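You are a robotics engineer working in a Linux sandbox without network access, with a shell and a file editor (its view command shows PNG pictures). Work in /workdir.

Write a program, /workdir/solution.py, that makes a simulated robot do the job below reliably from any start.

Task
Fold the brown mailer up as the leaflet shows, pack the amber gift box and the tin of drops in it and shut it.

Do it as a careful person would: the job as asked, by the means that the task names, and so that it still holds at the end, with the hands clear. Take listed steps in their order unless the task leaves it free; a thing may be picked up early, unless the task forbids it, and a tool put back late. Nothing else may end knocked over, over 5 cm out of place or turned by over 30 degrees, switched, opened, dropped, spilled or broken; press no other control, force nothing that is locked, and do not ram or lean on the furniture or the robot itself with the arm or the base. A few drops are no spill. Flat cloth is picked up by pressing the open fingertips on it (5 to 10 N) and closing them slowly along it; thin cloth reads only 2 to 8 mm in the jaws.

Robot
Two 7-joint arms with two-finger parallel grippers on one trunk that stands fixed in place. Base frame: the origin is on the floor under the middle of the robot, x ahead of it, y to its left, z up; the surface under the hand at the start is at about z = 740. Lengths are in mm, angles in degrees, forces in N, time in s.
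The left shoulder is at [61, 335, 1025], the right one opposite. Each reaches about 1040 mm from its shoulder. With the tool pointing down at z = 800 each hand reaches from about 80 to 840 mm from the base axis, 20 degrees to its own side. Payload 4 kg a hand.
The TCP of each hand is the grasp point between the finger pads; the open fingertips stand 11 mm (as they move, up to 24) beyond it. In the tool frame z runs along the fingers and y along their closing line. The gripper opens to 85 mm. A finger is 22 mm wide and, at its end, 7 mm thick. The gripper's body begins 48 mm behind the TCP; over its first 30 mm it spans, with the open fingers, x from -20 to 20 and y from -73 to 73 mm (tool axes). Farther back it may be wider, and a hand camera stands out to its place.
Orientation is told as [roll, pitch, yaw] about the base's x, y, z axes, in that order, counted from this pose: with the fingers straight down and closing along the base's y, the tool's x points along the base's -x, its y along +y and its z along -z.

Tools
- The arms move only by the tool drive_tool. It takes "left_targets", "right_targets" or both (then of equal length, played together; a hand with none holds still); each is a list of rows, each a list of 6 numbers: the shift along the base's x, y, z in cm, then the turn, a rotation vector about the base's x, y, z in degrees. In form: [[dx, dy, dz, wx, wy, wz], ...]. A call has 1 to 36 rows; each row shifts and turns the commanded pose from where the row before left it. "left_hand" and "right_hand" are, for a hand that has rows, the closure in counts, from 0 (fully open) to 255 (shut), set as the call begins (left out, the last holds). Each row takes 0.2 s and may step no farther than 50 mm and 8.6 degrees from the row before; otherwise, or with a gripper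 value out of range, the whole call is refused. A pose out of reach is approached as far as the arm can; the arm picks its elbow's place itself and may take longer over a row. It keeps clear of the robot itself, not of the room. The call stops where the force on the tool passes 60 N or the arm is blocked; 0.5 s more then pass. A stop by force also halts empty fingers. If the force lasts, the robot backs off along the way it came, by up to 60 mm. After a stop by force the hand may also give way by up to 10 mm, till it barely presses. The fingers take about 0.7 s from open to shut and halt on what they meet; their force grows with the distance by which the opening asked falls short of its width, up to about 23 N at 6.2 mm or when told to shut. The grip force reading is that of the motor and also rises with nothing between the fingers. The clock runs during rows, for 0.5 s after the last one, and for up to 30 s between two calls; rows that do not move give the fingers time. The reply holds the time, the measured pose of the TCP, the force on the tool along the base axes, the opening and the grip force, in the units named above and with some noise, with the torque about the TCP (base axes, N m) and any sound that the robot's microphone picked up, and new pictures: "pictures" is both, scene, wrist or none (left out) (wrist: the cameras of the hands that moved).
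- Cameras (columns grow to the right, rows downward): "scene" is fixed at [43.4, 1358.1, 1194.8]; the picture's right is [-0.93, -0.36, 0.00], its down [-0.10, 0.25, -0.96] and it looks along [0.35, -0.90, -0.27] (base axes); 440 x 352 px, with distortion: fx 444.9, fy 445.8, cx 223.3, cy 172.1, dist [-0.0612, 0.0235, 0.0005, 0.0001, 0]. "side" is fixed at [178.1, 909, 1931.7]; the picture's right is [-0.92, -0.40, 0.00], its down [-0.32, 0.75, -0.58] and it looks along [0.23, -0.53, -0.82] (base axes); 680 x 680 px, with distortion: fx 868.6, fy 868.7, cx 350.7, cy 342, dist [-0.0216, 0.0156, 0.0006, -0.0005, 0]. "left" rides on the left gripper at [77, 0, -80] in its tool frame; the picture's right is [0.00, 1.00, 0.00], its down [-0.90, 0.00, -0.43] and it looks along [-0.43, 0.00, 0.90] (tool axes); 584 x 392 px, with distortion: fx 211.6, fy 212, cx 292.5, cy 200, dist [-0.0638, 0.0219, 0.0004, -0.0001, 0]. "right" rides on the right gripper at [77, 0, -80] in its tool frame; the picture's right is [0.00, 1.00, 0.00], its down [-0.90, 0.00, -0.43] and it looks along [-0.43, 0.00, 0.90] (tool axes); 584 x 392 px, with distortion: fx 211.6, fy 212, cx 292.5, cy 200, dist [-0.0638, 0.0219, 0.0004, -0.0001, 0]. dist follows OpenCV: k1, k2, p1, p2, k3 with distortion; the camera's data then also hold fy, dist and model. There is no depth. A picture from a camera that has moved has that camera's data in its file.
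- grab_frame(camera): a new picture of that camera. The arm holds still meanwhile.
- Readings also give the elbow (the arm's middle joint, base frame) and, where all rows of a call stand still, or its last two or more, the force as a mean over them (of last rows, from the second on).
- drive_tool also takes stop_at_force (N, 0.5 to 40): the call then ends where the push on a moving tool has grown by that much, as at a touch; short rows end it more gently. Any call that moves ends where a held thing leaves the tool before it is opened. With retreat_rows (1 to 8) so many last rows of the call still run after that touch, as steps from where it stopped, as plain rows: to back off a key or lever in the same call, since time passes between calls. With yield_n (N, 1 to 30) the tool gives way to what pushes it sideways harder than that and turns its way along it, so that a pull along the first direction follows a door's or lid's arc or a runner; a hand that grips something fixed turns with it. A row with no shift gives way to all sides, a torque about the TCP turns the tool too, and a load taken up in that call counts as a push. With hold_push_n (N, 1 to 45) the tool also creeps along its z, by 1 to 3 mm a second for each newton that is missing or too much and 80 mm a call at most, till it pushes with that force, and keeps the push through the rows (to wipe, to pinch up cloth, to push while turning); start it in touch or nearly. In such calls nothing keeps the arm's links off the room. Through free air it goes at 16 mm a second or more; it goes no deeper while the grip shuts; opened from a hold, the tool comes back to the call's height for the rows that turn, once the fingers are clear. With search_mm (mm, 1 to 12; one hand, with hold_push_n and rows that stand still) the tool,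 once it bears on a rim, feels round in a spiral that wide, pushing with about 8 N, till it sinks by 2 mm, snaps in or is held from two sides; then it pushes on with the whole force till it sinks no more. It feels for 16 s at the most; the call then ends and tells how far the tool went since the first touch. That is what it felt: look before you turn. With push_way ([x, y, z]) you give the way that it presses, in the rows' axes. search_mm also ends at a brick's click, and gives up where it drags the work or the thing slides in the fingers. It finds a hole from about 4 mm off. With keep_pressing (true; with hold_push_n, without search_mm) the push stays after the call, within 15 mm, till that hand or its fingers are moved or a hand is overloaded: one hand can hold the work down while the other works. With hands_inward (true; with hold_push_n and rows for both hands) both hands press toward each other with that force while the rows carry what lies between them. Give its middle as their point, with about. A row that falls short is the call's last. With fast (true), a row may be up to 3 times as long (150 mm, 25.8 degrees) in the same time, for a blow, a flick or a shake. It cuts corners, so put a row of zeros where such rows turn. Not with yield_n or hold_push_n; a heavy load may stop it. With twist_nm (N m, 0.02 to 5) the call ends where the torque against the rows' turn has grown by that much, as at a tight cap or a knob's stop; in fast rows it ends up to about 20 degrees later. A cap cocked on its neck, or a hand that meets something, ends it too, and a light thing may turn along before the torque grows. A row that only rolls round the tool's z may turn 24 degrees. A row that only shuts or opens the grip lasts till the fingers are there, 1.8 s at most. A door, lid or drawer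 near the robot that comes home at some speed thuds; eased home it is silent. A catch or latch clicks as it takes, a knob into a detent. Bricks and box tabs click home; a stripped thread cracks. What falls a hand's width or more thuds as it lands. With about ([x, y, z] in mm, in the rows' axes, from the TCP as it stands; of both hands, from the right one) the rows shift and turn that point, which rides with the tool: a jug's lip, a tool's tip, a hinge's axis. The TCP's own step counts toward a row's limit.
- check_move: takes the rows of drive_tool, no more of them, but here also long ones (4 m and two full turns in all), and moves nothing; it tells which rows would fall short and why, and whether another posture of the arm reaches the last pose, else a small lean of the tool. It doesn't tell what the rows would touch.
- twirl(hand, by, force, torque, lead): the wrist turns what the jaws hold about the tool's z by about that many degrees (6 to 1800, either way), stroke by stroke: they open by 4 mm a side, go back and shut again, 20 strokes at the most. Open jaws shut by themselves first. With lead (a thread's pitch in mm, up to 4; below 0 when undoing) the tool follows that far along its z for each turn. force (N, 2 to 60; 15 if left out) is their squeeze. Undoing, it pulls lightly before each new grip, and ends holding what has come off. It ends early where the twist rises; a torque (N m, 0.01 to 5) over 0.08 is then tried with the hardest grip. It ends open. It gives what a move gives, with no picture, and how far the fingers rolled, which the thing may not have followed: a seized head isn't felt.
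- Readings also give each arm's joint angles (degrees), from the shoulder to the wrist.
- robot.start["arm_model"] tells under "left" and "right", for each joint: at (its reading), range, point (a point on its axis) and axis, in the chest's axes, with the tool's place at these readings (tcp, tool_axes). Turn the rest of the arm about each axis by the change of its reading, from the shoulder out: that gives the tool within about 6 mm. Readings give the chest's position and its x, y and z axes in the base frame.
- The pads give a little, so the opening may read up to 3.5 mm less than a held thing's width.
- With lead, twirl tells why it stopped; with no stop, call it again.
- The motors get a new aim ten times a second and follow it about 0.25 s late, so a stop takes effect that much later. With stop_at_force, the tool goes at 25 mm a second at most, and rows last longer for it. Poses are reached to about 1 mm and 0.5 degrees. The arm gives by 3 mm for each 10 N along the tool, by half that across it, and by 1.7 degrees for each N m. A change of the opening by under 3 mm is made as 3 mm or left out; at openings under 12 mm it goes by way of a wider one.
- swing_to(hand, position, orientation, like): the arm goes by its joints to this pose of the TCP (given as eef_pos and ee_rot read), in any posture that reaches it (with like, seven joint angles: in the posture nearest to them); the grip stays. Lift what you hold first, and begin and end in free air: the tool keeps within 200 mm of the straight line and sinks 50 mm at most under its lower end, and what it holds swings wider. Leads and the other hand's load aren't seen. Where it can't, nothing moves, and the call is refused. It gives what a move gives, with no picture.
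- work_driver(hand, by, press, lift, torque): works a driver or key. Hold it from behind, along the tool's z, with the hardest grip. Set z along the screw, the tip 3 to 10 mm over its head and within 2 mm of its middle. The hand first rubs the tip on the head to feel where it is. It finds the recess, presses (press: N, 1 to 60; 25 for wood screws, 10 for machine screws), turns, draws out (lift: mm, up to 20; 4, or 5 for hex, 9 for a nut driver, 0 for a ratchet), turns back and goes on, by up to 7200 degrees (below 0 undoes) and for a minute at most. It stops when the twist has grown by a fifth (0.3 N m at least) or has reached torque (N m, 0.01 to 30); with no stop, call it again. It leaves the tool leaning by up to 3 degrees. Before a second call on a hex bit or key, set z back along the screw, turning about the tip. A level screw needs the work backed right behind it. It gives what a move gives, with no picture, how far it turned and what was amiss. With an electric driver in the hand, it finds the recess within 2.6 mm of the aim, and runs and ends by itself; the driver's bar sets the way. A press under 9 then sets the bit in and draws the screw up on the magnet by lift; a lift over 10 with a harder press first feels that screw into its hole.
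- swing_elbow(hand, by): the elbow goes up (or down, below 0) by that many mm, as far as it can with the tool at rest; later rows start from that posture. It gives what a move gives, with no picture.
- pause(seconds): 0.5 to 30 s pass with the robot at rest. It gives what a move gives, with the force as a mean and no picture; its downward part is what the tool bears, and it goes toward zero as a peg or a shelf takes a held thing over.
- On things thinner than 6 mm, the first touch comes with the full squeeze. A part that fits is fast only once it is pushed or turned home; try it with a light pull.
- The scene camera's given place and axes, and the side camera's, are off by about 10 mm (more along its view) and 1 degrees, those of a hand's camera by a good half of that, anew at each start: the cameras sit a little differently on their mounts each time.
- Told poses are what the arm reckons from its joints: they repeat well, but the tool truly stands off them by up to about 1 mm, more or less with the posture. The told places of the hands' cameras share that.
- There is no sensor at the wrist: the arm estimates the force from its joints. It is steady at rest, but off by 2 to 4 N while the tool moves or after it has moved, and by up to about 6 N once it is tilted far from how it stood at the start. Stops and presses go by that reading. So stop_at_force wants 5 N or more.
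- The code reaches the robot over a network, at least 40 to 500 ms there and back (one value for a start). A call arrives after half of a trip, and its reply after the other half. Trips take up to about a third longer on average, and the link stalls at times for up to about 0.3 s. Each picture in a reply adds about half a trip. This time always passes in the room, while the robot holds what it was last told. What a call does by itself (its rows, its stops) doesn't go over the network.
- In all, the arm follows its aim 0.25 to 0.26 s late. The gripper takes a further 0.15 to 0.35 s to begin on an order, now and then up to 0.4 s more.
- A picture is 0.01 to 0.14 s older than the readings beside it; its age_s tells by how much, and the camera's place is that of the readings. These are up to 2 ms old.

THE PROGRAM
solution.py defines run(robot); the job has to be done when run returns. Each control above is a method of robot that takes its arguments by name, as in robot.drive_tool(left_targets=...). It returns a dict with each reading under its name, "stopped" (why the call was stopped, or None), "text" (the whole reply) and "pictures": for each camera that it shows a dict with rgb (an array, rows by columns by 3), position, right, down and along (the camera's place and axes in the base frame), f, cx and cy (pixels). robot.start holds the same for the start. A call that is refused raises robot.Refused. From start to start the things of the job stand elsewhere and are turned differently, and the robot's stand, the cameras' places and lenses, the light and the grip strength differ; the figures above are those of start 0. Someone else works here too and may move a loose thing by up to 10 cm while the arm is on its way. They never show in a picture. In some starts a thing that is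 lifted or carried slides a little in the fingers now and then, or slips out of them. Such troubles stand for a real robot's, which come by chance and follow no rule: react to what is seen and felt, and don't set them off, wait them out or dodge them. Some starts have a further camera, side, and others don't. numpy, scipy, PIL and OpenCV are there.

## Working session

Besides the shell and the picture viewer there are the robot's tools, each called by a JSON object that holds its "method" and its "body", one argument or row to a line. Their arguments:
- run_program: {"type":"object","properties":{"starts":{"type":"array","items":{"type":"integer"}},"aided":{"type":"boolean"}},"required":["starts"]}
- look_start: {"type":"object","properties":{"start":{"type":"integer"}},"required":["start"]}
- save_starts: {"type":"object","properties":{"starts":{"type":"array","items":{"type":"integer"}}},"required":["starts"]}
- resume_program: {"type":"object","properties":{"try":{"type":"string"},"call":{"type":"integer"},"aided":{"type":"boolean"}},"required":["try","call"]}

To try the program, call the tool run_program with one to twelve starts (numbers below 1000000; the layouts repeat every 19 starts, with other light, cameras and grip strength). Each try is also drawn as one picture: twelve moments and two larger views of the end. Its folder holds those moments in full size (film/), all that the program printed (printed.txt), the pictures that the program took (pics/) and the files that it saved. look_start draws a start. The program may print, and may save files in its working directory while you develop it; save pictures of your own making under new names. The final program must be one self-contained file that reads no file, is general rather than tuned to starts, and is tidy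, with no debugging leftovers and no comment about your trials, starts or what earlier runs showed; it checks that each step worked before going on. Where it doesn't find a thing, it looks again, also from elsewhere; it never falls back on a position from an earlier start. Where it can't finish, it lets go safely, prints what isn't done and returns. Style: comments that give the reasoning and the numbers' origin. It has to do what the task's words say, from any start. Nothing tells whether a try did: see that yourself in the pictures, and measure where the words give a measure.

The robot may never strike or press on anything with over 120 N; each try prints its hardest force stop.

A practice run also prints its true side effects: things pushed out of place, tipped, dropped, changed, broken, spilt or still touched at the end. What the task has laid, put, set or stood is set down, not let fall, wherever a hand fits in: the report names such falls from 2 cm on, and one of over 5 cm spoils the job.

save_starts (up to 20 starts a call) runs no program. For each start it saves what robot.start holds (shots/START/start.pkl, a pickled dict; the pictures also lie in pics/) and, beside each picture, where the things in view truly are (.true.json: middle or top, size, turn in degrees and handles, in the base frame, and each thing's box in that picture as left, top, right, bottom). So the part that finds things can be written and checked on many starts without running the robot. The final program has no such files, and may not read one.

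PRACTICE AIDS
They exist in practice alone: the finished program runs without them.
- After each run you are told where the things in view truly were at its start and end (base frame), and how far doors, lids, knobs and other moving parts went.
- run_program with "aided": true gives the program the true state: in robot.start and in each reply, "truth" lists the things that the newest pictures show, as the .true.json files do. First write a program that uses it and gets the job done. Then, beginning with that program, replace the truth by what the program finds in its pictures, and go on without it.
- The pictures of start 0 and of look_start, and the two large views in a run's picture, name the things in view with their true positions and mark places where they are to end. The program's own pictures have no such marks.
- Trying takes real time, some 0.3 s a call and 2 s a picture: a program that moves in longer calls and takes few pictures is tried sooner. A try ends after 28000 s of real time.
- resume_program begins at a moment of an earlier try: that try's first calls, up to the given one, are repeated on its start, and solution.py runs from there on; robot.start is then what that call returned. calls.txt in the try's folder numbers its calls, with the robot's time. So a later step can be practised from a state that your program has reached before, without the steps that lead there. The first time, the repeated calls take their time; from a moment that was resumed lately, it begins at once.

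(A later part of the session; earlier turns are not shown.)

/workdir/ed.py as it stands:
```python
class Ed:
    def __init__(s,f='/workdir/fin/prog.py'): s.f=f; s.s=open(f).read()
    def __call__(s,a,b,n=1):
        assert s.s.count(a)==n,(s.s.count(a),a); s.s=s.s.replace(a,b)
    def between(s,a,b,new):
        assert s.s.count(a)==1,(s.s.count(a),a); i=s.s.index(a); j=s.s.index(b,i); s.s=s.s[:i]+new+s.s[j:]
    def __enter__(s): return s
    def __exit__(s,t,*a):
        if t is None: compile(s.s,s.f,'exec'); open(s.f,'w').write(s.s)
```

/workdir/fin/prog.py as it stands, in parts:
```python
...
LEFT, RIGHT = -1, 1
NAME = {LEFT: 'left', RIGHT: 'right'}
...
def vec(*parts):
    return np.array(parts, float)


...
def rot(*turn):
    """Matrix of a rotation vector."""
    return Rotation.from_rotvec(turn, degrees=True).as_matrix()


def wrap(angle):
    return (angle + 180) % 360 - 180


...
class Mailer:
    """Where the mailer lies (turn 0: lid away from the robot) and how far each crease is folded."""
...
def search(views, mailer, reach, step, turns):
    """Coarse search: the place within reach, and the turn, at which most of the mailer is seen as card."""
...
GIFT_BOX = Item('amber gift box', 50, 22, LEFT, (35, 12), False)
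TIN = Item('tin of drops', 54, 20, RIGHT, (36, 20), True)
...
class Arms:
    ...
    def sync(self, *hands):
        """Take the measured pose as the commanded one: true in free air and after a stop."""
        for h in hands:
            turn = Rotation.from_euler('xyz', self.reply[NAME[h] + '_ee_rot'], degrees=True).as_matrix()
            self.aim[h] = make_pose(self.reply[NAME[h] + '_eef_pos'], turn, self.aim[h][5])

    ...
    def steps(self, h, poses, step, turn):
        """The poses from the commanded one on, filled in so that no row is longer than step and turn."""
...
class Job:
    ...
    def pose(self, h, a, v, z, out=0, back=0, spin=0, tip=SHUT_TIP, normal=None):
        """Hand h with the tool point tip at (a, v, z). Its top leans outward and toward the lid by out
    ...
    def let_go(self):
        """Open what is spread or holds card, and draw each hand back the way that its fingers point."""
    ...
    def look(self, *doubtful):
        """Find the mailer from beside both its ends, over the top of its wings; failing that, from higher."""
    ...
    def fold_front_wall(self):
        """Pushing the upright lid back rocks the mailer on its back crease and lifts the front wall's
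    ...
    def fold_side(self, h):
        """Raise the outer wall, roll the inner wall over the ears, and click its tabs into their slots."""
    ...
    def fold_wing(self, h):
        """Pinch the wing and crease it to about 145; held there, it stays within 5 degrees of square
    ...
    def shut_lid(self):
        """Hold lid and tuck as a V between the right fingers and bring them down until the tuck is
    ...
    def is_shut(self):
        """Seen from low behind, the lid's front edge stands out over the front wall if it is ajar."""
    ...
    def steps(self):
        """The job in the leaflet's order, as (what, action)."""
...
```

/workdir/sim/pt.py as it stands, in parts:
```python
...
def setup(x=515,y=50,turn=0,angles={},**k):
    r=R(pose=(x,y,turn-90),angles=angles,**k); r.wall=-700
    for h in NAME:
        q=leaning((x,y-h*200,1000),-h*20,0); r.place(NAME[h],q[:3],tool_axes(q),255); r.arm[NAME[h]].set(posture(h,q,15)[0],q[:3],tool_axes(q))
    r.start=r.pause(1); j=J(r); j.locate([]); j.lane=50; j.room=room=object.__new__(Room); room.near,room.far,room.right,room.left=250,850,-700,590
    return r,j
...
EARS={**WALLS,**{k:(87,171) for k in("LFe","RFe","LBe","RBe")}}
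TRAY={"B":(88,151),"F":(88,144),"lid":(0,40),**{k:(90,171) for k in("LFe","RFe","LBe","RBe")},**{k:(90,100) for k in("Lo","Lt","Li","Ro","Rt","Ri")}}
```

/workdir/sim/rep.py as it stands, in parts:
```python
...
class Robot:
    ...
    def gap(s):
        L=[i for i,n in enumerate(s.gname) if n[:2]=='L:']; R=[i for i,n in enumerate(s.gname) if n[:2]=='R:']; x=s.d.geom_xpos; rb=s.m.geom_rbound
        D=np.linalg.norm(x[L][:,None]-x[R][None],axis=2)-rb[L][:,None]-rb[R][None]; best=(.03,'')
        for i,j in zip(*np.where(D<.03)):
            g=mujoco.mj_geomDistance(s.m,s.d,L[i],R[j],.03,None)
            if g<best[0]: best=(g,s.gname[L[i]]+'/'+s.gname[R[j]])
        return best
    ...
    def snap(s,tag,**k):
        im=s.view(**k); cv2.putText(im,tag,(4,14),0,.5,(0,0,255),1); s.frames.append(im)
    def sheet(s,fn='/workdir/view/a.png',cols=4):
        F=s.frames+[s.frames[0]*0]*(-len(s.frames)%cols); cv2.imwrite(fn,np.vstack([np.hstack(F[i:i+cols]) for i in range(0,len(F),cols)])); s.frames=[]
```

```bash
cd /workdir; python3 - <<'EOF'
from ed import Ed
with Ed() as e:
    e("np.interp(fold, [32, 80], [3, 20])","np.interp(fold, [32, 80], [6, 20])")
    e("np.interp(fold, [32, 90], [18, 42])","np.interp(fold, [32, 70], [20, 42])")
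    e("return self.pose(RIGHT, 20, v,","return self.pose(RIGHT, 45, v,")
with Ed('sim/rep.py') as e:
    e("near=min(near,s.gap())","near=min(near,(s.gap()[0],s.gap()[1]+' row%d'%i))")
EOF
cd sim; python3 -c "
from pt import *
r,j=setup(505,angles={'B':(89,151),'lid':(6,30)}); j.fold_front_wall()
" | grep NEAR; python3 ks.py 500 45 0 front;  python3 ks.py 505 65 0 front; sed -i 's/\[32, 80\], \[6, 20\]/[32, 80], [8, 20]/; s/\[32, 70\], \[20, 42\]/[32, 90], [28, 42]/; s/self.pose(RIGHT, 45, v,/self.pose(RIGHT, 20, v,/' ../fin/prog.py;  python3 -c "
from pt import *
r,j=setup(505,angles={'B':(89,151),'lid':(6,30)}); j.fold_front_wall()
" | grep NEAR
```

```text
== front
fold_front_wall:1038                 l sw  41..  41 j4=138         y  95 
fold_front_wall:1041                 l sw  44..  45 j4=141         y  95 
fold_front_wall:1051                 l sw  44..  43 j4=138         y 112 
== front
fold_front_wall:1038                 l sw  41..  41 j4=140         y 115 
fold_front_wall:1041                 l sw  44..  45 j4=144         y 115 
fold_front_wall:1051                 l sw  44..  41 j4=140         y 132 
fold_front_wall:1040 513,50,0 B=78 | R:padm~lid:0 !! NEAR 18mm L:side/R:vision row5 x1
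```

```bash
cd /workdir; python3 - <<'EOF'
from ed import Ed
with Ed() as e:
    e("np.interp(fold, [32, 80], [8, 20])","np.interp(fold, [32, 80], [5, 20])")
    e("np.interp(fold, [32, 90], [28, 42])","np.interp(fold, [32, 70], [20, 42])")
    e("return self.pose(RIGHT, 20, v,","return self.pose(RIGHT, 45, v,")
    e("min(505, self.room.far - 245)","min(510, self.room.far - 240)")
EOF
cd sim; python3 -c "
from pt import *
r,j=setup(505,angles={'B':(89,151),'lid':(6,30)}); j.fold_front_wall()
" | grep NEAR; python3 -c "
from pt import *
r,j=setup(angles=EARS); j.fold_side(LEFT); j.look(); r.snap('a'); r.sheet()
" 2>&1 | tail -30 | cut -c1-170; python3 -c "
from pt import *
r,j=setup(520,angles=TRAY); j.fold_wing(LEFT); j.look(); j.fold_wing(RIGHT); j.look(); j.shut_lid(); print(j.is_shut()); r.snap('a'); r.sheet()
" 2>&1 | tail -30 | cut -c1-170
```

```text
 515,50,0 F=84 B=84 LFe=87 RFe=87 LBe=87 RBe=87 | 
fold_side:1125 517,50,-0 Lo=6 | L:padp~Li:1
fold_side:1126 516,50,-0 Lo=86 Lt=4 Li=4 | L:padp~Li:2 LBe~Lo:0 LFe~Lo:0
fold_side:1128 516,50,-0 F=89 | LBe~Lo:0 L:padp~Li:1 LFe~Lo:0
fold_side:1130 515,50,0 Lo=39 Lt=1 Li=1 | L:padp~Li:1
fold_side:1135 515,50,0 B=89 | L:padm~lid:0
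fold_side:1140 515,50,0 Lo=84 | L:padm~Li:2 LFe~Lo:0 LBe~Lo:0
fold_side:1141 515,50,0 Lo=77 | L:padm~Li:1
fold_side:1142 515,50,-0 Lo=87 | LFe~Lo:0 LBe~Lo:0 L:padm~Li:2
fold_side:1146 515,50,-0 LFe=90 LBe=90 Lo=90 Lt=11 Li=9 | LFe~Lo:3 LBe~Lo:4 L:padm~Li:6
fold_side:1146 515,50,-0 Lt=36 | LFe~Lo:4 LBe~Lo:3 L:padm~Li:6
fold_side:1146 515,50,-0 Lt=65 | LFe~Lo:2 LBe~Lo:2 L:padm~Li:5
fold_side:1146 515,50,-0 Lt=84 | LFe~Lo:2 LBe~Lo:2 L:padm~Li:4
fold_side:1146 515,50,-0 Lt=104 | LFe~Lo:2 LBe~Lo:2 L:padm~Li:4 LFe~Lt:4 LBe~Lt:4
fold_side:1146 515,50,-0 Li=19 | LFe~Lo:4 LFe~Lt:16 LBe~Lo:4 LBe~Lt:17 L:padm~Li:6
fold_side:1148 515,50,-0 Li=37 | LFe~Lo:4 LFe~Lt:9 LBe~Lo:4 LBe~Lt:10 L:padp~Lo:13 L:padm~Li:7
fold_side:1149 515,50,-0 Li=53 | LFe~Lo:3 LFe~Lt:6 LBe~Lo:2 LBe~Lt:6 L:padm~Li:5 L:knucklep~Lo:2
fold_side:1150 515,50,-0 Li=64 | LFe~Lo:3 LFe~Lt:2 LBe~Lo:2 LBe~Lt:2 L:padp~Lo:11 L:padm~Li:3
fold_side:1152 515,49,-0 Lt=90 Li=90 | LFe~Lo:2 LFe~Lt:1 LBe~Lo:2 LBe~Lt:1 L:padp~Lo:26 L:padm~Li:26 LFe~Li:4 LBe~Li:4
fold_side:1155 515,49,0  | LFe~Lo:0 LBe~Lo:1
fold_side:1156 515,49,0  | LFe~Lo:0
fold_side:1157 515,49,0  | LFe~Lo:0
fold_side:1160 515,49,-0  | LFe~Lo:1 LBe~Lo:1 L:padp~Lt:12 L:padm~Lt:22 LFe~Li:0
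fold_side:1161 515,49,-0  | LFe~Lo:0 LBe~Lo:0
fold_side:1166 515,49,0  | LFe~Lo:0
fold_side:1167 515,49,0 F=85 | 
travel:607 525,54,2  | LFe~Lo:0 LBe~Lo:1
hold_front:1180 526,54,3  | LFe~Lo:0 LBe~Lo:1
hold_front:1181 526,54,3  | LFe~Lo:0 LBe~Lo:1
pinch:621 525,54,2  | LFe~Lo:0 LBe~Lo:1 RFe~Ro:0 RBe~Ro:0
hold_front:1183 525,54,2  | LFe~Lo:0 RFe~Ro:0 LBe~Lo:1 RBe~Ro:0
travel:607 525,54,2  | RFe~Ro:0 LBe~Lo:1 RBe~Ro:0 LFe~Lo:0
crease_tuck:1239 525,54,2  | LBe~Lo:1 RBe~Ro:0 LFe~Lo:0 RFe~Ro:0
crease_tuck:1240 525,54,2  | LFe~Lo:0 LBe~Lo:1 RBe~Ro:0 RFe~Ro:0
pinch:621 525,53,2 lid=7 | LBe~Lo:1 RBe~Ro:0 LFe~Lo:0 RFe~Ro:0 R:padp~tuck:25 R:padm~tuck:25
crease_tuck:1242 527,53,3 B=83 lid=-0 tuck=95 | LFe~Lo:0 R:padp~tuck:39 R:padm~tuck:39 LBe~Lo:0 RBe~Ro:0 RFe~Ro:0 LBe~Lt:2 RBe~Rt:2 !! NEAR 13mm L:cam/R:cam row11 x1
crease_tuck:1243 528,54,3  | R:padp~tuck:42 R:padm~tuck:34 LBe~Lt:2 RBe~Ro:0 RBe~Rt:2 LFe~Lo:0 RFe~Ro:0
crease_tuck:1244 527,53,2 lid=9 tuck=51 | R:padp~tuck:27 R:padm~tuck:27 LBe~Lt:2 RBe~Ro:0 RBe~Rt:2 LFe~Lo:0 RFe~Ro:0 LBe~Lo:0 !! NEAR 14mm L:cam/R:cam row0 x1
crease_tuck:1245 527,53,2  | LBe~Lo:0 LFe~Lo:0 RFe~Ro:0
shut_lid:1272 526,53,2  | LBe~Lo:0 LFe~Lo:0 RFe~Ro:0 !! r j4=20 sw17..45
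shut_lid:1273 528,54,3 lid=19 tuck=109 | LFe~Lo:0 RFe~Ro:0 RBe~Ro:0 LBe~Lo:0 R:padm~tuck:11 LBe~Lt:2 RBe~Rt:2
shut_lid:1274 527,54,3 lid=14 tuck=125 | LFe~Lo:0 RFe~Ro:0 R:padm~tuck:11 LBe~Lt:2 RBe~Rt:2
free_front:1186 536,56,2 tuck=119 | LFe~Lo:0 RFe~Ro:0 R:padm~tuck:5 LBe~Lo:1 LBe~Lt:2 RBe~Rt:2 R:padp~lid:3 RBe~Ro:0
free_front:1187 537,56,2  | LFe~Lo:0 RFe~Ro:0 R:padp~lid:4 R:padm~tuck:4 LBe~Lo:1 LBe~Lt:1 RBe~Ro:0 RBe~Rt:1
shut_lid:1276 538,56,2  | RFe~Ro:0 R:padp~lid:4 R:padm~tuck:5 LBe~Lo:1 RBe~Ro:0
shut_lid:1277 545,56,2 B=91 lid=74 tuck=105 Lw=88 Rw=88 | RFe~Ro:0 R:padp~lid:7 R:padm~tuck:5 LBe~Lo:1 RBe~Ro:1 LFe~Lo:0 B~Lt:2 B~Rt:2 Li~Lw:2 Ri~Rw:2 LBe~Li:0 RBe~Ri:0
shut_lid:1278 545,56,2  | B~Lt:2 B~Rt:2 R:padp~lid:6 R:padm~tuck:4 Li~Lw:1 LBe~Lo:1 LBe~Li:1 RBe~Ro:1 RBe~Ri:0 LFe~Lo:0 LFe~Li:0
shut_lid:1279 546,56,3 F=83 tuck=101 | LFe~Lo:0 LFe~Li:0 B~Lt:2 B~Rt:2 R:padp~lid:5 R:padm~tuck:4 Li~Lw:1 LBe~Lo:1 LBe~Li:1 RBe~Ro:1 RBe~Ri:0 RFe~Ro:0 L:padm~lid:7 Ri~Rw:
shut_lid:1282 542,56,2 lid=77 tuck=95 | F~R:padm:9 LFe~Lt:6 RFe~Rt:6 L:padm~lid:5 R:padm~tuck:4 Li~Lw:1 Ri~Rw:1 RBe~Ro:1 LBe~Lo:1 F~tuck:2 LFe~Lo:0
shut_lid:1287 543,58,2 lid=91 tuck=89 | F~tuck:3 LFe~Lo:0 LFe~Lt:5 RFe~Rt:5 L:padm~lid:12 Li~Lw:1 Ri~Rw:1 LBe~Lo:1 RBe~Ro:1 B~Lt:1 B~Rt:1 base~tuck:5 RBe~Ri:0 LBe~Li:1 RF
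shut_lid:1288 543,58,2  | base~tuck:5 F~tuck:1 LFe~Lt:5 RFe~Ro:0 RFe~Rt:5 B~Lt:1 B~Rt:1 L:padm~lid:12 Li~Lw:1 Ri~Rw:1 LBe~Lo:2 LBe~Li:1 RBe~Ro:1
shut_lid:1290 543,58,2  | base~tuck:5 F~tuck:1 LFe~Lt:4 RFe~Rt:4 B~Lt:1 B~Rt:1 L:padm~lid:12 Li~Lw:1 Ri~Rw:1 LBe~Lo:2 LBe~Li:1 RBe~Ro:1 LFe~Lo:1 RBe~Ri:0
shut_lid:1291 543,57,2  | F~tuck:2 LFe~Lo:1 B~Lt:1 B~Rt:1 Li~Lw:1 Ri~Rw:0 LBe~Lo:1 LBe~Li:0 RBe~Ro:1 RBe~Ri:0
is_shut:1298 543,57,2  | F~tuck:2 LFe~Lo:1 B~Lt:1 B~Rt:1 Li~Lw:1 Ri~Rw:0 LBe~Lo:1 LBe~Li:0 RBe~Ro:1 RBe~Ri:0
rise:528 543,57,2  | F~tuck:2 LFe~Lo:1 B~Lt:1 B~Rt:1 Li~Lw:1 Ri~Rw:0 LBe~Lo:1 RBe~Ro:1 RBe~Ri:0
True
```

```bash
cd /workdir; cat > fin/dbg.py <<'EOF'


# =============================================================== development wrapper
import inspect, pickle, traceback, time as _time, base64 as _b64
_SH={'front wall':'F','back wall':'B','lid':'lid','tuck flap':'tuck','left front ear':'LFe','right front ear':'RFe','left back ear':'LBe','right back ear':'RBe','left outer wall':'Lo','left wall top':'Lt','left inner wall':'Li','right outer wall':'Ro','right wall top':'Rt','right inner wall':'Ri','left lid wing':'Lw','right lid wing':'Rw'}
_KEY={'front':'front wall','back':'back wall','lid':'lid','tuck':'tuck flap'}
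for _h in NAME:
    for _a,_b in(('front ear','front ear'),('back ear','back ear'),('outer','outer wall'),('top','wall top'),('inner','inner wall'),('wing','lid wing')): _KEY[_a,_h]=NAME[_h]+' '+_b
def log(*a):
    with open('log.txt','a') as f: f.write(' '.join(map(str,a))+'\n')
_print=print
def print(*a): log('PRINT',*a); _print(*a)
def _where():
    w=[f for f in inspect.stack(0)[2:9] if f.function not in('move','swing','set_jaws','until','<lambda>','wait','call','reach','rise','travel','press_down','pinch','take_views','glance','look')]
    return '%s:%d'%(w[0].function,w[0].lineno) if w else ''
class Spy:
    def __init__(s,r): s.r=r; s.start=r.start; s.Refused=r.Refused; s.n=0; s.T={}; s.shown={}; s.t=0; s.take(r.start); s.pos=None
    def take(s,o):
        s.t=o.get('time_s',s.t)
        for t in o.get('truth',[]): s.T[t['name']]=t
        s.now={t['name']:t for t in o.get('truth',[])}
    def angles(s): return {k:s.T['brown mailer '+n]['now'] for k,n in _KEY.items() if 'brown mailer '+n in s.T}
    def true(s):
        if 'brown mailer' not in s.T: return None
        t=s.T['brown mailer']; m=Mailer(*t['centre'][:2],wrap(t['yaw']+90)); m.fold.update(s.angles()); return m
    def __getattr__(s,name):
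        def call(**k):
            try: o=getattr(s.r,name)(**k)
            except s.Refused as e: log('  REFUSED',name,_where(),str(e)[:200]); raise
            s.n+=1; s.take(o); A={_SH[_KEY[k]]:v for k,v in s.angles().items()}
            a=' '.join('%s=%.0f'%(k,v) for k,v in A.items() if abs(v-s.shown.get(k,0))>2.5); s.shown.update({k:v for k,v in A.items() if abs(v-s.shown.get(k,0))>2.5})
            m=s.true(); p=''
            if m and (s.pos is None or np.abs(vec(m.x,m.y,m.turn*2)-s.pos).max()>2.5): s.pos=vec(m.x,m.y,m.turn*2); p='@%.0f,%.0f,%.0f'%(m.x,m.y,m.turn)
            x=[l[:200] for l in o.get('text','').split('\n') if 'reach' in l]+(['STOP '+o['stopped'][:150]] if o.get('stopped') else [])+(['HEARD '+str(o['heard'])] if 'heard' in o else [])
            f=' '.join('%s%.0f'%(NAME[h][0].upper(),np.linalg.norm(o[NAME[h]+'_contact_force'])) for h in NAME if np.linalg.norm(o.get(NAME[h]+'_contact_force',0))>9)
            log('%d [%.0f] %s%s'%(s.n,s.t,_where(),'' if name=='drive_tool' else '/'+name[:5]),p,a,f,'w%.1f/%.1f'%(o.get('left_grip_width',-1),o.get('right_grip_width',-1)),*x)
            if 'left_elbow' in o:
                with open('jl.txt','a') as f: _print(s.n,_where(),*[np.round(o[n+k]).astype(int).tolist() for n in NAME.values() for k in('_joint angles','_elbow','_eef_pos','_ee_rot')],sep='|',file=f)
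            return o
        return call
class DJob(Job):
    crutch=CRUTCH; pics={}
    def state(s): return dict(mailer=vars(s.mailer) if s.mailer else None,room=vars(s.room) if s.room else None,lane=s.lane,mounts=s.mounts,places={i.name:p for i,p in s.places.items()},packed=[i.name for i in s.packed],latched=s.latched,aim=s.arms.aim)
    def restore(s,d):
        I={i.name:i for i in(GIFT_BOX,TIN)}; s.mailer=Mailer(0,0); vars(s.mailer).update(d['mailer']); s.room=object.__new__(Room); vars(s.room).update(d['room'])
        s.lane,s.mounts,s.latched=d['lane'],d['mounts'],d['latched']; s.places={I[k]:v for k,v in d['places'].items()}; s.packed={I[k] for k in d['packed']}; s.arms.aim=d['aim']; s.arms.sync(*NAME)
    def take_views(s,pictures):
        pickle.dump(dict(pictures={k:dict(v) for k,v in pictures.items()},truth=s.robot.T,state=s.state(),where=_where()),open('v%03d.pkl'%s.robot.n,'wb')); return super().take_views(pictures)
    def locate(s,views,doubtful=()):
        t0=_time.process_time(); ok=super().locate(views,doubtful); t=s.robot.true(); m=s.mailer; dt=_time.process_time()-t0
        pickle.dump(doubtful,open('d%03d.pkl'%s.robot.n,'wb'))
        if t is None: log('   SEE',ok,'%.0f,%.0f,%.1f'%(m.x,m.y,m.turn),*['%s=%.0f'%(_SH[_KEY[k]],m.fold[k]) for k in doubtful],'cpu%.1f'%dt); return ok
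        e=wrap(vec(m.x-t.x,m.y-t.y,m.turn-t.turn)); fe={k:m.fold[k]-t.fold[k] for k in _KEY}
        log('   SEE',ok,np.round(e,1),*['%s%s=%.0f(%.0f)'%('?' if k in doubtful else '',_SH[_KEY[k]],m.fold[k],t.fold[k]) for k in _KEY if k in doubtful or abs(fe[k])>5],'cpu%.1f'%dt)
        if s.crutch and(not ok or np.abs(e[:2]).max()>6 or abs(e[2])>2.5 or any(abs(fe[k])>10 for k in doubtful)):
            log('   CRUTCH'); s.mailer=t; return True
        return ok
    def spot(s,item,views,near=None):
        t0=_time.process_time(); ok=super().spot(item,views,near); t=s.robot.T.get(item.name)
        log('   SPOT',item.name[:3],ok,'%.2f'%item.score,np.round(s.places.get(item,0)),t and (t['centre'],t['yaw']),'cpu%.1f'%(_time.process_time()-t0)); return ok
    def inside(s,item):
        f=super().inside(item); t=s.robot.T.get(item.name); m=s.robot.true(); tr=None
        if t and m:
            u,v=rot(0,0,90-m.turn)[:2,:2]@(vec(*t['centre'][:2])-(m.x,m.y)); tr=vec(item.hand*u,v,t['yaw']-m.turn)
        log('   INSIDE',item.name[:3],'%.2f'%item.score,None if f is None else np.round(f),None if tr is None else np.round(tr))
        if s.crutch and f is None and tr is not None and abs(tr[0])<100 and abs(tr[1])<60: log('   CRUTCH'); return tr
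        return f
def run(robot):
    job=DJob(Spy(robot)); steps=job.steps()
    if RESUME: job.restore(pickle.loads(_b64.b64decode(RESUME[1]))); job.robot.n=RESUME[2]
    for number,(what,action) in enumerate(steps):
        if RESUME and number<RESUME[0] or number>UPTO: continue
        log('=== step',number,what,'call',job.robot.n); pickle.dump(job.state(),open('step%d.pkl'%number,'wb'))
        try: action()
        except (Failed,robot.Refused) as trouble:
            job.let_go(); print('Stopped: %s.'%trouble); return
        except Exception: log(traceback.format_exc()); _print('EXCEPTION'); return
        if number==0: log('ROOM',vars(job.room),job.lane,[np.round(m,1) for m in job.mounts.values()],np.round([job.mailer.x,job.mailer.y,job.mailer.turn],1))
    print('done')
EOF
cat > mkd <<'EOF'
#!/usr/bin/env python3
# mkd crutch [upto [run step]]
import sys,base64,re,glob
a=sys.argv[1:]; res=None
if len(a)>2:
    d=glob.glob('/workdir/runs/'+a[2])[0]; n=int(re.search(r'=== step %s .* call (\d+)'%a[3],open(d+'/log.txt').read()).group(1))
    res=(int(a[3]),base64.b64encode(open(d+'/step%s.pkl'%a[3],'rb').read()).decode(),n); print('resume at call',n)
s=open('/workdir/fin/prog.py').read()+'\nCRUTCH=%s; UPTO=%s; RESUME=%r\n'%(a[0],a[1] if len(a)>1 else 99,res)+open('/workdir/fin/dbg.py').read()
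compile(s,'s','exec'); open('/workdir/solution.py','w').write(s)
EOF
chmod +x mkd; ./mkd 1
```

```text
(no output)
```

{"method": "run_program", "body": {
  "starts": [38,40,46,49,52,53],
  "aided": true
}}

```text
start 38: the program ran to its end; ended at 161 s after 68 calls; force stops 0; side effects: none; picture: runs/032_start38/film.png
truly, at the start (base frame, mm): brown mailer middle [480.0, 166.0, 741.0], turned -58.0 degrees; amber gift box middle [483.0, 561.0, 751.0], turned 50.0 degrees; brown mailer inside top [483.0, 168.0, 743.0], turned -58.0 degrees; tin of drops middle [533.0, -177.0, 750.0], turned 60.0 degrees; brown mailer right front ear middle [467.0, -1.0, 741.0], turned to -0.0 degrees (shut 90.0, open 0.0); brown mailer front wall middle [395.0, 113.0, 741.0], turned to 0.0 degrees (shut 90.0, open 0.0); brown mailer right outer wall middle [555.0, 45.0, 741.0], turned to 0.0 degrees (shut 90.0, open 0.0); brown mailer right wall top middle [575.0, 13.0, 741.0], turned to 0.0 degrees (shut 90.0, open 0.0); brown mailer right inner wall middle [595.0, -18.0, 741.0], turned to 0.0 degrees (shut 90.0, open 0.0); brown mailer left front ear middle [324.0, 228.0, 741.0], turned to -0.0 degrees (shut 90.0, open 0.0); brown mailer left back ear middle [493.0, 333.0, 741.0], turned to 0.0 degrees (shut 90.0, open 0.0); brown mailer left inner wall middle [365.0, 350.0, 741.0], turned to 0.0 degrees (shut 90.0, open 0.0); brown mailer right back ear middle [636.0, 104.0, 741.0], turned to 0.0 degrees (shut 90.0, open 0.0); brown mailer left outer wall middle [405.0, 287.0, 741.0], turned to 0.0 degrees (shut 90.0, open 0.0); brown mailer back wall middle [565.0, 219.0, 741.0], turned to -0.0 degrees (shut 90.0, open 0.0); brown mailer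 left wall top middle [385.0, 318.0, 741.0], turned to 0.0 degrees (shut 90.0, open 0.0)
truly, at the end (base frame, mm): brown mailer middle [415.0, 45.0, 742.0], turned -97.0 degrees; amber gift box middle [483.0, 561.0, 751.0], turned 50.0 degrees; brown mailer inside top [419.0, 45.0, 743.0], turned -97.0 degrees; tin of drops middle [550.0, -386.0, 750.0], turned 61.0 degrees; brown mailer right inner wall middle [389.0, -170.0, 741.0], turned to 0.3 degrees (shut 90.0, open 0.0); brown mailer right wall top middle [393.0, -133.0, 742.0], turned to -0.4 degrees (shut 90.0, open 0.0); brown mailer right outer wall middle [398.0, -96.0, 742.0], turned to 0.0 degrees (shut 90.0, open 0.0); brown mailer right back ear middle [495.0, -100.0, 753.0], turned to 0.0 degrees (shut 90.0, open 0.0); brown mailer right lid wing middle [587.0, -99.0, 798.0], turned to -0.0 degrees (shut 90.0, open 0.0); brown mailer right front ear middle [300.0, -77.0, 742.0], turned to 0.0 degrees (shut 90.0, open 0.0); brown mailer back wall middle [512.0, 34.0, 754.0], turned to 20.9 degrees (shut 90.0, open 0.0); brown mailer lid middle [600.0, 23.0, 797.0], turned to 7.9 degrees (shut 90.0, open 0.0); brown mailer front wall middle [315.0, 57.0, 742.0], turned to 0.0 degrees (shut 90.0, open 0.0); brown mailer left inner wall middle [441.0, 261.0, 742.0], turned to 0.1 degrees (shut 90.0, open 0.0); brown mailer left wall top middle [436.0, 224.0, 742.0], turned to -0.1 degrees (shut 90.0, open 0.0); brown mailer left outer wall middle [432.0, 187.0, 742.0], turned to 0.0 degrees (shut 90.0, open 0.0)
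truly, parts that move: brown mailer right front ear turns from 90 (shut) to 0 (open) degrees: -0 at the start, -0 to -0 on the way, 0 at the end; brown mailer front wall turns from 90 (shut) to 0 (open) degrees: 0 at the start, 0 to 0 on the way, 0 at the end; brown mailer right outer wall turns from 90 (shut) to 0 (open) degrees: 0 at the start, 0 to 0.1 on the way, 0 at the end; brown mailer right wall top turns from 90 (shut) to 0 (open) degrees: 0 at the start, -0.4 to 0 on the way, -0.4 at the end; brown mailer right inner wall turns from 90 (shut) to 0 (open) degrees: 0 at the start, 0 to 0.4 on the way, 0.3 at the end; brown mailer left front ear turns from 90 (shut) to 0 (open) degrees: -0 at the start, -0 to -0 on the way, 0 at the end; brown mailer left back ear turns from 90 (shut) to 0 (open) degrees: 0 at the start, 0 to 0.1 on the way, 0.1 at the end; brown mailer left inner wall turns from 90 (shut) to 0 (open) degrees: 0 at the start, 0 to 0.1 on the way, 0.1 at the end
while letting go: stopped in row 4 (right hand): the arm was blocked (upper arm on something outside); the commanded pose is now the measured one
Stopped: stopped in row 3 (right hand): the arm was blocked; the commanded pose is now the measured one.

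start 40: the program ran to its end; ended at 811 s after 339 calls; force stops 0; side effects: none; picture: runs/032_start40/film.png
truly, at the start (base frame, mm): brown mailer middle [533.0, 109.0, 741.0], turned 156.0 degrees; amber gift box middle [601.0, 424.0, 751.0], turned 152.0 degrees; brown mailer inside top [532.0, 105.0, 743.0], turned 156.0 degrees; tin of drops middle [416.0, -327.0, 750.0], turned 93.0 degrees; brown mailer left lid wing middle [565.0, -124.0, 741.0], turned to 0.0 degrees (shut 90.0, open 0.0); brown mailer right front ear middle [450.0, 254.0, 741.0], turned to -0.0 degrees (shut 90.0, open 0.0); brown mailer lid middle [453.0, -74.0, 741.0], turned to 0.0 degrees (shut 90.0, open 0.0); brown mailer tuck flap middle [415.0, -161.0, 741.0], turned to -0.0 degrees (shut 90.0, open 0.0); brown mailer left back ear middle [617.0, -36.0, 741.0], turned to 0.0 degrees (shut 90.0, open 0.0); brown mailer back wall middle [493.0, 17.0, 741.0], turned to -0.0 degrees (shut 90.0, open 0.0); brown mailer front wall middle [574.0, 201.0, 741.0], turned to 0.0 degrees (shut 90.0, open 0.0); brown mailer right outer wall middle [403.0, 166.0, 741.0], turned to 0.0 degrees (shut 90.0, open 0.0); brown mailer right lid wing middle [340.0, -25.0, 741.0], turned to 0.0 degrees (shut 90.0, open 0.0); brown mailer right wall top middle [369.0, 181.0, 741.0], turned to 0.0 degrees (shut 90.0, open 0.0); brown mailer left outer wall middle [664.0, 52.0, 741.0], turned to 0.0 degrees (shut 90.0, open 0.0); brown mailer right inner wall middle [335.0, 196.0, 741.0], turned to 0.0 degrees (shut 90.0, open 0.0)
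truly, at the end (base frame, mm): brown mailer middle [537.0, 37.0, 741.0], turned -90.0 degrees; amber gift box middle [549.0, 72.0, 754.0], turned 0.0 degrees; tin of drops middle [556.0, -2.0, 753.0], turned -178.0 degrees; brown mailer left wall top middle [537.0, 142.0, 809.0], turned to 93.1 degrees (shut 90.0, open 0.0); brown mailer left lid wing middle [537.0, 134.0, 782.0], turned to 89.1 degrees (shut 90.0, open 0.0); brown mailer left outer wall middle [537.0, 145.0, 776.0], turned to 89.6 degrees (shut 90.0, open 0.0); brown mailer left inner wall middle [537.0, 138.0, 776.0], turned to 86.3 degrees (shut 90.0, open 0.0); brown mailer lid middle [537.0, 37.0, 807.0], turned to 91.0 degrees (shut 90.0, open 0.0); brown mailer left front ear middle [500.0, 142.0, 775.0], turned to 89.6 degrees (shut 90.0, open 0.0); brown mailer right wall top middle [537.0, -68.0, 809.0], turned to 90.6 degrees (shut 90.0, open 0.0); brown mailer front wall middle [470.0, 37.0, 775.0], turned to 89.3 degrees (shut 90.0, open 0.0); brown mailer tuck flap middle [473.0, 37.0, 774.0], turned to 88.7 degrees (shut 90.0, open 0.0); brown mailer back wall middle [603.0, 37.0, 776.0], turned to 91.1 degrees (shut 90.0, open 0.0); brown mailer right lid wing middle [537.0, -61.0, 782.0], turned to 89.1 degrees (shut 90.0, open 0.0); brown mailer right outer wall middle [537.0, -72.0, 776.0], turned to 89.6 degrees (shut 90.0, open 0.0); brown mailer right inner wall middle [537.0, -65.0, 776.0], turned to 88.8 degrees (shut 90.0, open 0.0)
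truly, parts that move: brown mailer left lid wing turns from 90 (shut) to 0 (open) degrees: 0 at the start, -1.1 to 145.1 on the way, 89.1 at the end; brown mailer right front ear turns from 90 (shut) to 0 (open) degrees: -0 at the start, -22.2 to 90 on the way, 89.6 at the end; brown mailer lid turns from 90 (shut) to 0 (open) degrees: 0 at the start, -10 to 91 on the way, 91 at the end; brown mailer tuck flap turns from 90 (shut) to 0 (open) degrees: -0 at the start, -11.7 to 130.3 on the way, 88.7 at the end; brown mailer left back ear turns from 90 (shut) to 0 (open) degrees: 0 at the start, -44.9 to 90.7 on the way, 89.6 at the end; brown mailer back wall turns from 90 (shut) to 0 (open) degrees: -0 at the start, -0 to 152.7 on the way, 91.1 at the end; brown mailer front wall turns from 90 (shut) to 0 (open) degrees: 0 at the start, -0.1 to 144.5 on the way, 89.3 at the end; brown mailer right outer wall turns from 90 (shut) to 0 (open) degrees: 0 at the start, 0 to 90.4 on the way, 89.6 at the end
done

start 46: the program ran to its end; ended at 862 s after 336 calls; force stops 0; side effects: none; picture: runs/032_start46/film.png
truly, at the start (base frame, mm): brown mailer middle [412.0, 84.0, 741.0], turned -98.0 degrees; amber gift box middle [599.0, 294.0, 751.0], turned -24.0 degrees; brown mailer inside top [416.0, 83.0, 743.0], turned -98.0 degrees; tin of drops middle [470.0, -227.0, 750.0], turned 62.0 degrees; brown mailer left wall top middle [438.0, 262.0, 741.0], turned to 0.0 degrees (shut 90.0, open 0.0); brown mailer left outer wall middle [433.0, 225.0, 741.0], turned to 0.0 degrees (shut 90.0, open 0.0); brown mailer left inner wall middle [443.0, 298.0, 741.0], turned to 0.0 degrees (shut 90.0, open 0.0); brown mailer left back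 ear middle [530.0, 203.0, 741.0], turned to 0.0 degrees (shut 90.0, open 0.0); brown mailer right wall top middle [387.0, -94.0, 741.0], turned to 0.0 degrees (shut 90.0, open 0.0); brown mailer left front ear middle [333.0, 232.0, 741.0], turned to -0.0 degrees (shut 90.0, open 0.0); brown mailer right inner wall middle [381.0, -130.0, 741.0], turned to 0.0 degrees (shut 90.0, open 0.0); brown mailer right back ear middle [491.0, -64.0, 741.0], turned to 0.0 degrees (shut 90.0, open 0.0); brown mailer right outer wall middle [392.0, -57.0, 741.0], turned to 0.0 degrees (shut 90.0, open 0.0); brown mailer left lid wing middle [628.0, 176.0, 741.0], turned to 0.0 degrees (shut 90.0, open 0.0); brown mailer back wall middle [512.0, 69.0, 741.0], turned to -0.0 degrees (shut 90.0, open 0.0); brown mailer right lid wing middle [593.0, -66.0, 741.0], turned to 0.0 degrees (shut 90.0, open 0.0)
truly, at the end (base frame, mm): brown mailer middle [532.0, 40.0, 741.0], turned -91.0 degrees; amber gift box middle [544.0, 77.0, 754.0], turned 179.0 degrees; brown mailer inside top [536.0, 40.0, 743.0], turned -91.0 degrees; tin of drops middle [552.0, 4.0, 753.0], turned 152.0 degrees; brown mailer left wall top middle [534.0, 145.0, 809.0], turned to 93.9 degrees (shut 90.0, open 0.0); brown mailer left lid wing middle [534.0, 138.0, 782.0], turned to 89.1 degrees (shut 90.0, open 0.0); brown mailer left outer wall middle [534.0, 149.0, 776.0], turned to 89.6 degrees (shut 90.0, open 0.0); brown mailer left inner wall middle [534.0, 142.0, 776.0], turned to 85.5 degrees (shut 90.0, open 0.0); brown mailer lid middle [533.0, 40.0, 807.0], turned to 90.9 degrees (shut 90.0, open 0.0); brown mailer left front ear middle [497.0, 146.0, 775.0], turned to 89.6 degrees (shut 90.0,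 open 0.0); brown mailer left back ear middle [570.0, 145.0, 774.0], turned to 89.6 degrees (shut 90.0, open 0.0); brown mailer right wall top middle [531.0, -65.0, 809.0], turned to 94.0 degrees (shut 90.0, open 0.0); brown mailer front wall middle [466.0, 41.0, 775.0], turned to 89.2 degrees (shut 90.0, open 0.0); brown mailer tuck flap middle [469.0, 41.0, 774.0], turned to 88.7 degrees (shut 90.0, open 0.0); brown mailer back wall middle [598.0, 39.0, 776.0], turned to 91.1 degrees (shut 90.0, open 0.0); brown mailer right lid wing middle [531.0, -57.0, 782.0], turned to 89.1 degrees (shut 90.0, open 0.0)
truly, parts that move: brown mailer left wall top turns from 90 (shut) to 0 (open) degrees: 0 at the start, 0 to 99.2 on the way, 93.9 at the end; brown mailer left outer wall turns from 90 (shut) to 0 (open) degrees: 0 at the start, 0 to 90.4 on the way, 89.6 at the end; brown mailer left inner wall turns from 90 (shut) to 0 (open) degrees: 0 at the start, 0 to 109.1 on the way, 85.5 at the end; brown mailer left back ear turns from 90 (shut) to 0 (open) degrees: 0 at the start, -46.9 to 90.1 on the way, 89.6 at the end; brown mailer right wall top turns from 90 (shut) to 0 (open) degrees: 0 at the start, -0.5 to 99.7 on the way, 94 at the end; brown mailer left front ear turns from 90 (shut) to 0 (open) degrees: -0 at the start, -27.9 to 90 on the way, 89.6 at the end; brown mailer right inner wall turns from 90 (shut) to 0 (open) degrees: 0 at the start, 0 to 107.9 on the way, 85.4 at the end; brown mailer right back ear turns from 90 (shut) to 0 (open) degrees: 0 at the start, -46.9 to 90 on the way, 89.6 at the end
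packing the amber gift box: stopped in row 1 (left hand): the force on the tool changed by as much as was asked; the commanded pose now lies on the row's line, as far along as the tool got
done

start 49: the program ran to its end; ended at 937 s after 332 calls; force stops 0; side effects: none; picture: runs/032_start49/film.png
truly, at the start (base frame, mm): brown mailer middle [370.0, -44.0, 741.0], turned -127.0 degrees; amber gift box middle [376.0, 254.0, 751.0], turned -53.0 degrees; brown mailer inside top [373.0, -47.0, 743.0], turned -127.0 degrees; tin of drops middle [392.0, -449.0, 750.0], turned 148.0 degrees; brown mailer right lid wing middle [458.0, -262.0, 741.0], turned to 0.0 degrees (shut 90.0, open 0.0); brown mailer left inner wall middle [499.0, 130.0, 741.0], turned to 0.0 degrees (shut 90.0, open 0.0); brown mailer left wall top middle [477.0, 100.0, 741.0], turned to 0.0 degrees (shut 90.0, open 0.0); brown mailer left outer wall middle [455.0, 70.0, 741.0], turned to 0.0 degrees (shut 90.0, open 0.0); brown mailer right back ear middle [369.0, -212.0, 741.0], turned to 0.0 degrees (shut 90.0, open 0.0); brown mailer lid middle [530.0, -163.0, 741.0], turned to 0.0 degrees (shut 90.0, open 0.0); brown mailer left back ear middle [530.0, 5.0, 741.0], turned to 0.0 degrees (shut 90.0, open 0.0); brown mailer tuck flap middle [607.0, -220.0, 741.0], turned to -0.0 degrees (shut 90.0, open 0.0); brown mailer back wall middle [451.0, -104.0, 741.0], turned to -0.0 degrees (shut 90.0, open 0.0); brown mailer left front ear middle [370.0, 123.0, 741.0], turned to -0.0 degrees (shut 90.0, open 0.0); brown mailer left lid wing middle [604.0, -65.0, 741.0], turned to 0.0 degrees (shut 90.0, open 0.0); brown mailer right outer wall middle [285.0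, -159.0, 741.0], turned to 0.0 degrees (shut 90.0, open 0.0)
truly, at the end (base frame, mm): brown mailer middle [527.0, 42.0, 741.0], turned -89.0 degrees; amber gift box middle [538.0, 79.0, 754.0], turned -177.0 degrees; brown mailer inside top [531.0, 42.0, 743.0], turned -89.0 degrees; tin of drops middle [549.0, 8.0, 753.0], turned -97.0 degrees; brown mailer left wall top middle [525.0, 147.0, 810.0], turned to 89.6 degrees (shut 90.0, open 0.0); brown mailer left lid wing middle [526.0, 139.0, 782.0], turned to 89.1 degrees (shut 90.0, open 0.0); brown mailer left inner wall middle [525.0, 143.0, 776.0], turned to 89.8 degrees (shut 90.0, open 0.0); brown mailer left outer wall middle [525.0, 150.0, 776.0], turned to 89.6 degrees (shut 90.0, open 0.0); brown mailer lid middle [528.0, 42.0, 807.0], turned to 90.9 degrees (shut 90.0, open 0.0); brown mailer left front ear middle [488.0, 146.0, 775.0], turned to 89.6 degrees (shut 90.0, open 0.0); brown mailer left back ear middle [561.0, 148.0, 774.0], turned to 89.6 degrees (shut 90.0, open 0.0); brown mailer right wall top middle [529.0, -63.0, 809.0], turned to 91.0 degrees (shut 90.0, open 0.0); brown mailer front wall middle [460.0, 41.0, 775.0], turned to 89.2 degrees (shut 90.0, open 0.0); brown mailer tuck flap middle [463.0, 41.0, 774.0], turned to 88.7 degrees (shut 90.0, open 0.0); brown mailer back wall middle [593.0, 43.0, 776.0], turned to 91.1 degrees (shut 90.0, open 0.0); brown mailer right lid wing middle [529.0, -56.0, 782.0], turned to 89.1 degrees (shut 90.0, open 0.0)
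truly, parts that move: brown mailer right lid wing turns from 90 (shut) to 0 (open) degrees: 0 at the start, -1.3 to 144.6 on the way, 89.1 at the end; brown mailer left inner wall turns from 90 (shut) to 0 (open) degrees: 0 at the start, 0 to 108.9 on the way, 89.8 at the end; brown mailer left wall top turns from 90 (shut) to 0 (open) degrees: 0 at the start, -0.1 to 98.8 on the way, 89.6 at the end; brown mailer left outer wall turns from 90 (shut) to 0 (open) degrees: 0 at the start, 0 to 90.4 on the way, 89.6 at the end; brown mailer right back ear turns from 90 (shut) to 0 (open) degrees: 0 at the start, -46.5 to 90 on the way, 89.6 at the end; brown mailer lid turns from 90 (shut) to 0 (open) degrees: 0 at the start, -9.6 to 90.9 on the way, 90.9 at the end; brown mailer left back ear turns from 90 (shut) to 0 (open) degrees: 0 at the start, -46.5 to 90.1 on the way, 89.6 at the end; brown mailer tuck flap turns from 90 (shut) to 0 (open) degrees: -0 at the start, -12.7 to 132.1 on the way, 88.7 at the end
packing the tin of drops: stopped in row 6 (right hand): the held thing left the tool; the commanded pose is now the measured one
done

start 52: the program ran to its end; ended at 713 s after 291 calls; force stops 0; side effects: none; picture: runs/032_start52/film.png
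truly, at the start (base frame, mm): brown mailer middle [435.0, -157.0, 741.0], turned -49.0 degrees; amber gift box middle [272.0, 247.0, 751.0], turned -122.0 degrees; brown mailer inside top [438.0, -155.0, 743.0], turned -49.0 degrees; tin of drops middle [462.0, -532.0, 750.0], turned 100.0 degrees; brown mailer left lid wing middle [504.0, 67.0, 741.0], turned to 0.0 degrees (shut 90.0, open 0.0); brown mailer left back ear middle [420.0, 9.0, 741.0], turned to 0.0 degrees (shut 90.0, open 0.0); brown mailer lid middle [584.0, -25.0, 741.0], turned to 0.0 degrees (shut 90.0, open 0.0); brown mailer back wall middle [510.0, -91.0, 741.0], turned to -0.0 degrees (shut 90.0, open 0.0); brown mailer left outer wall middle [340.0, -51.0, 741.0], turned to 0.0 degrees (shut 90.0, open 0.0); brown mailer left wall top middle [316.0, -23.0, 741.0], turned to 0.0 degrees (shut 90.0, open 0.0); brown mailer left inner wall middle [291.0, 5.0, 741.0], turned to 0.0 degrees (shut 90.0, open 0.0); brown mailer tuck flap middle [655.0, 38.0, 741.0], turned to -0.0 degrees (shut 90.0, open 0.0); brown mailer left front ear middle [271.0, -122.0, 741.0], turned to -0.0 degrees (shut 90.0, open 0.0); brown mailer right lid wing middle [666.0, -116.0, 741.0], turned to 0.0 degrees (shut 90.0, open 0.0); brown mailer right front ear middle [450.0, -324.0, 741.0], turned to -0.0 degrees (shut 90.0, open 0.0); brown mailer right back ear middle [598.0, -193.0, 741.0], turned to 0.0 degrees (shut 90.0, open 0.0)
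truly, at the end (base frame, mm): brown mailer middle [516.0, 41.0, 741.0], turned -89.0 degrees; amber gift box middle [520.0, 76.0, 754.0], turned 3.0 degrees; brown mailer inside top [520.0, 41.0, 743.0], turned -89.0 degrees; tin of drops middle [536.0, 1.0, 753.0], turned -171.0 degrees; brown mailer left wall top middle [513.0, 146.0, 809.0], turned to 93.9 degrees (shut 90.0, open 0.0); brown mailer left lid wing middle [513.0, 138.0, 782.0], turned to 89.1 degrees (shut 90.0, open 0.0); brown mailer left outer wall middle [513.0, 149.0, 776.0], turned to 89.6 degrees (shut 90.0, open 0.0); brown mailer left inner wall middle [513.0, 142.0, 776.0], turned to 85.5 degrees (shut 90.0, open 0.0); brown mailer lid middle [516.0, 41.0, 807.0], turned to 90.9 degrees (shut 90.0, open 0.0); brown mailer left front ear middle [476.0, 145.0, 775.0], turned to 89.6 degrees (shut 90.0, open 0.0); brown mailer left back ear middle [549.0, 147.0, 774.0], turned to 89.6 degrees (shut 90.0, open 0.0); brown mailer right wall top middle [518.0, -64.0, 809.0], turned to 92.7 degrees (shut 90.0, open 0.0); brown mailer front wall middle [449.0, 39.0, 775.0], turned to 89.2 degrees (shut 90.0, open 0.0); brown mailer tuck flap middle [452.0, 39.0, 774.0], turned to 88.7 degrees (shut 90.0, open 0.0); brown mailer back wall middle [581.0, 42.0, 776.0], turned to 91.1 degrees (shut 90.0, open 0.0); brown mailer right lid wing middle [518.0, -57.0, 782.0], turned to 89.1 degrees (shut 90.0, open 0.0)
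truly, parts that move: brown mailer left lid wing turns from 90 (shut) to 0 (open) degrees: 0 at the start, 0 to 145.2 on the way, 89.1 at the end; brown mailer left back ear turns from 90 (shut) to 0 (open) degrees: 0 at the start, -47.2 to 90.1 on the way, 89.6 at the end; brown mailer lid turns from 90 (shut) to 0 (open) degrees: 0 at the start, -10.2 to 90.9 on the way, 90.9 at the end; brown mailer back wall turns from 90 (shut) to 0 (open) degrees: -0 at the start, -0 to 153.3 on the way, 91.1 at the end; brown mailer left outer wall turns from 90 (shut) to 0 (open) degrees: 0 at the start, 0 to 90.4 on the way, 89.6 at the end; brown mailer left wall top turns from 90 (shut) to 0 (open) degrees: 0 at the start, -0.1 to 99.1 on the way, 93.9 at the end; brown mailer left inner wall turns from 90 (shut) to 0 (open) degrees: 0 at the start, 0 to 109.1 on the way, 85.5 at the end; brown mailer tuck flap turns from 90 (shut) to 0 (open) degrees: -0 at the start, -10.3 to 130.1 on the way, 88.7 at the end
done

start 53: the program ran to its end; ended at 178 s after 87 calls; force stops 0; side effects: none; picture: runs/032_start53/film.png
truly, at the start (base frame, mm): brown mailer middle [542.0, -123.0, 741.0], turned -150.0 degrees; amber gift box middle [596.0, 133.0, 751.0], turned -109.0 degrees; brown mailer inside top [544.0, -127.0, 743.0], turned -150.0 degrees; tin of drops middle [598.0, -536.0, 750.0], turned 175.0 degrees; brown mailer left front ear middle [610.0, 30.0, 741.0], turned to -0.0 degrees (shut 90.0, open 0.0); brown mailer front wall middle [492.0, -36.0, 741.0], turned to 0.0 degrees (shut 90.0, open 0.0); brown mailer left outer wall middle [666.0, -52.0, 741.0], turned to 0.0 degrees (shut 90.0, open 0.0); brown mailer left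 wall top middle [698.0, -34.0, 741.0], turned to 0.0 degrees (shut 90.0, open 0.0); brown mailer right lid wing middle [535.0, -358.0, 741.0], turned to 0.0 degrees (shut 90.0, open 0.0); brown mailer left inner wall middle [730.0, -16.0, 741.0], turned to 0.0 degrees (shut 90.0, open 0.0); brown mailer right back ear middle [474.0, -276.0, 741.0], turned to 0.0 degrees (shut 90.0, open 0.0); brown mailer right front ear middle [376.0, -104.0, 741.0], turned to -0.0 degrees (shut 90.0, open 0.0); brown mailer lid middle [641.0, -296.0, 741.0], turned to 0.0 degrees (shut 90.0, open 0.0); brown mailer tuck flap middle [688.0, -379.0, 741.0], turned to -0.0 degrees (shut 90.0, open 0.0); brown mailer right wall top middle [386.0, -213.0, 741.0], turned to 0.0 degrees (shut 90.0, open 0.0); brown mailer back wall middle [592.0, -211.0, 741.0], turned to -0.0 degrees (shut 90.0, open 0.0)
truly, at the end (base frame, mm): brown mailer middle [445.0, 46.0, 741.0], turned -99.0 degrees; amber gift box middle [497.0, 332.0, 751.0], turned -167.0 degrees; brown mailer inside top [449.0, 45.0, 743.0], turned -99.0 degrees; tin of drops middle [598.0, -536.0, 750.0], turned 175.0 degrees; brown mailer right lid wing middle [612.0, -104.0, 799.0], turned to 0.0 degrees (shut 90.0, open 0.0); brown mailer right back ear middle [521.0, -102.0, 753.0], turned to 0.0 degrees (shut 90.0, open 0.0); brown mailer left wall top middle [473.0, 224.0, 742.0], turned to -0.0 degrees (shut 90.0, open 0.0); brown mailer right wall top middle [418.0, -132.0, 742.0], turned to -0.4 degrees (shut 90.0, open 0.0); brown mailer right inner wall middle [413.0, -168.0, 742.0], turned to 0.4 degrees (shut 90.0, open 0.0); brown mailer left inner wall middle [478.0, 260.0, 742.0], turned to 0.0 degrees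 (shut 90.0, open 0.0); brown mailer left outer wall middle [467.0, 187.0, 742.0], turned to 0.0 degrees (shut 90.0, open 0.0); brown mailer right outer wall middle [424.0, -95.0, 742.0], turned to 0.0 degrees (shut 90.0, open 0.0); brown mailer left front ear middle [368.0, 194.0, 742.0], turned to 0.0 degrees (shut 90.0, open 0.0); brown mailer left back ear middle [562.0, 165.0, 753.0], turned to 0.1 degrees (shut 90.0, open 0.0); brown mailer left lid wing middle [649.0, 139.0, 798.0], turned to -1.0 degrees (shut 90.0, open 0.0); brown mailer right front ear middle [327.0, -73.0, 742.0], turned to 0.0 degrees (shut 90.0, open 0.0)
truly, parts that move: brown mailer left front ear turns from 90 (shut) to 0 (open) degrees: -0 at the start, -0 to -0 on the way, 0 at the end; brown mailer front wall turns from 90 (shut) to 0 (open) degrees: 0 at the start, 0 to 0 on the way, 0 at the end; brown mailer left outer wall turns from 90 (shut) to 0 (open) degrees: 0 at the start, 0 to 0 on the way, 0 at the end; brown mailer left wall top turns from 90 (shut) to 0 (open) degrees: 0 at the start, -0.1 to 0 on the way, -0 at the end; brown mailer right lid wing turns from 90 (shut) to 0 (open) degrees: 0 at the start, 0 to 0.1 on the way, 0 at the end; brown mailer left inner wall turns from 90 (shut) to 0 (open) degrees: 0 at the start, 0 to 0.1 on the way, 0 at the end; brown mailer right back ear turns from 90 (shut) to 0 (open) degrees: 0 at the start, 0 to 0 on the way, 0 at the end; brown mailer right front ear turns from 90 (shut) to 0 (open) degrees: -0 at the start, -0 to -0 on the way, 0 at the end
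folding the back wall: the left arm found no way to its pose
folding the back wall: the left arm found no way to its pose
Stopped: folding the back wall did not work.
```

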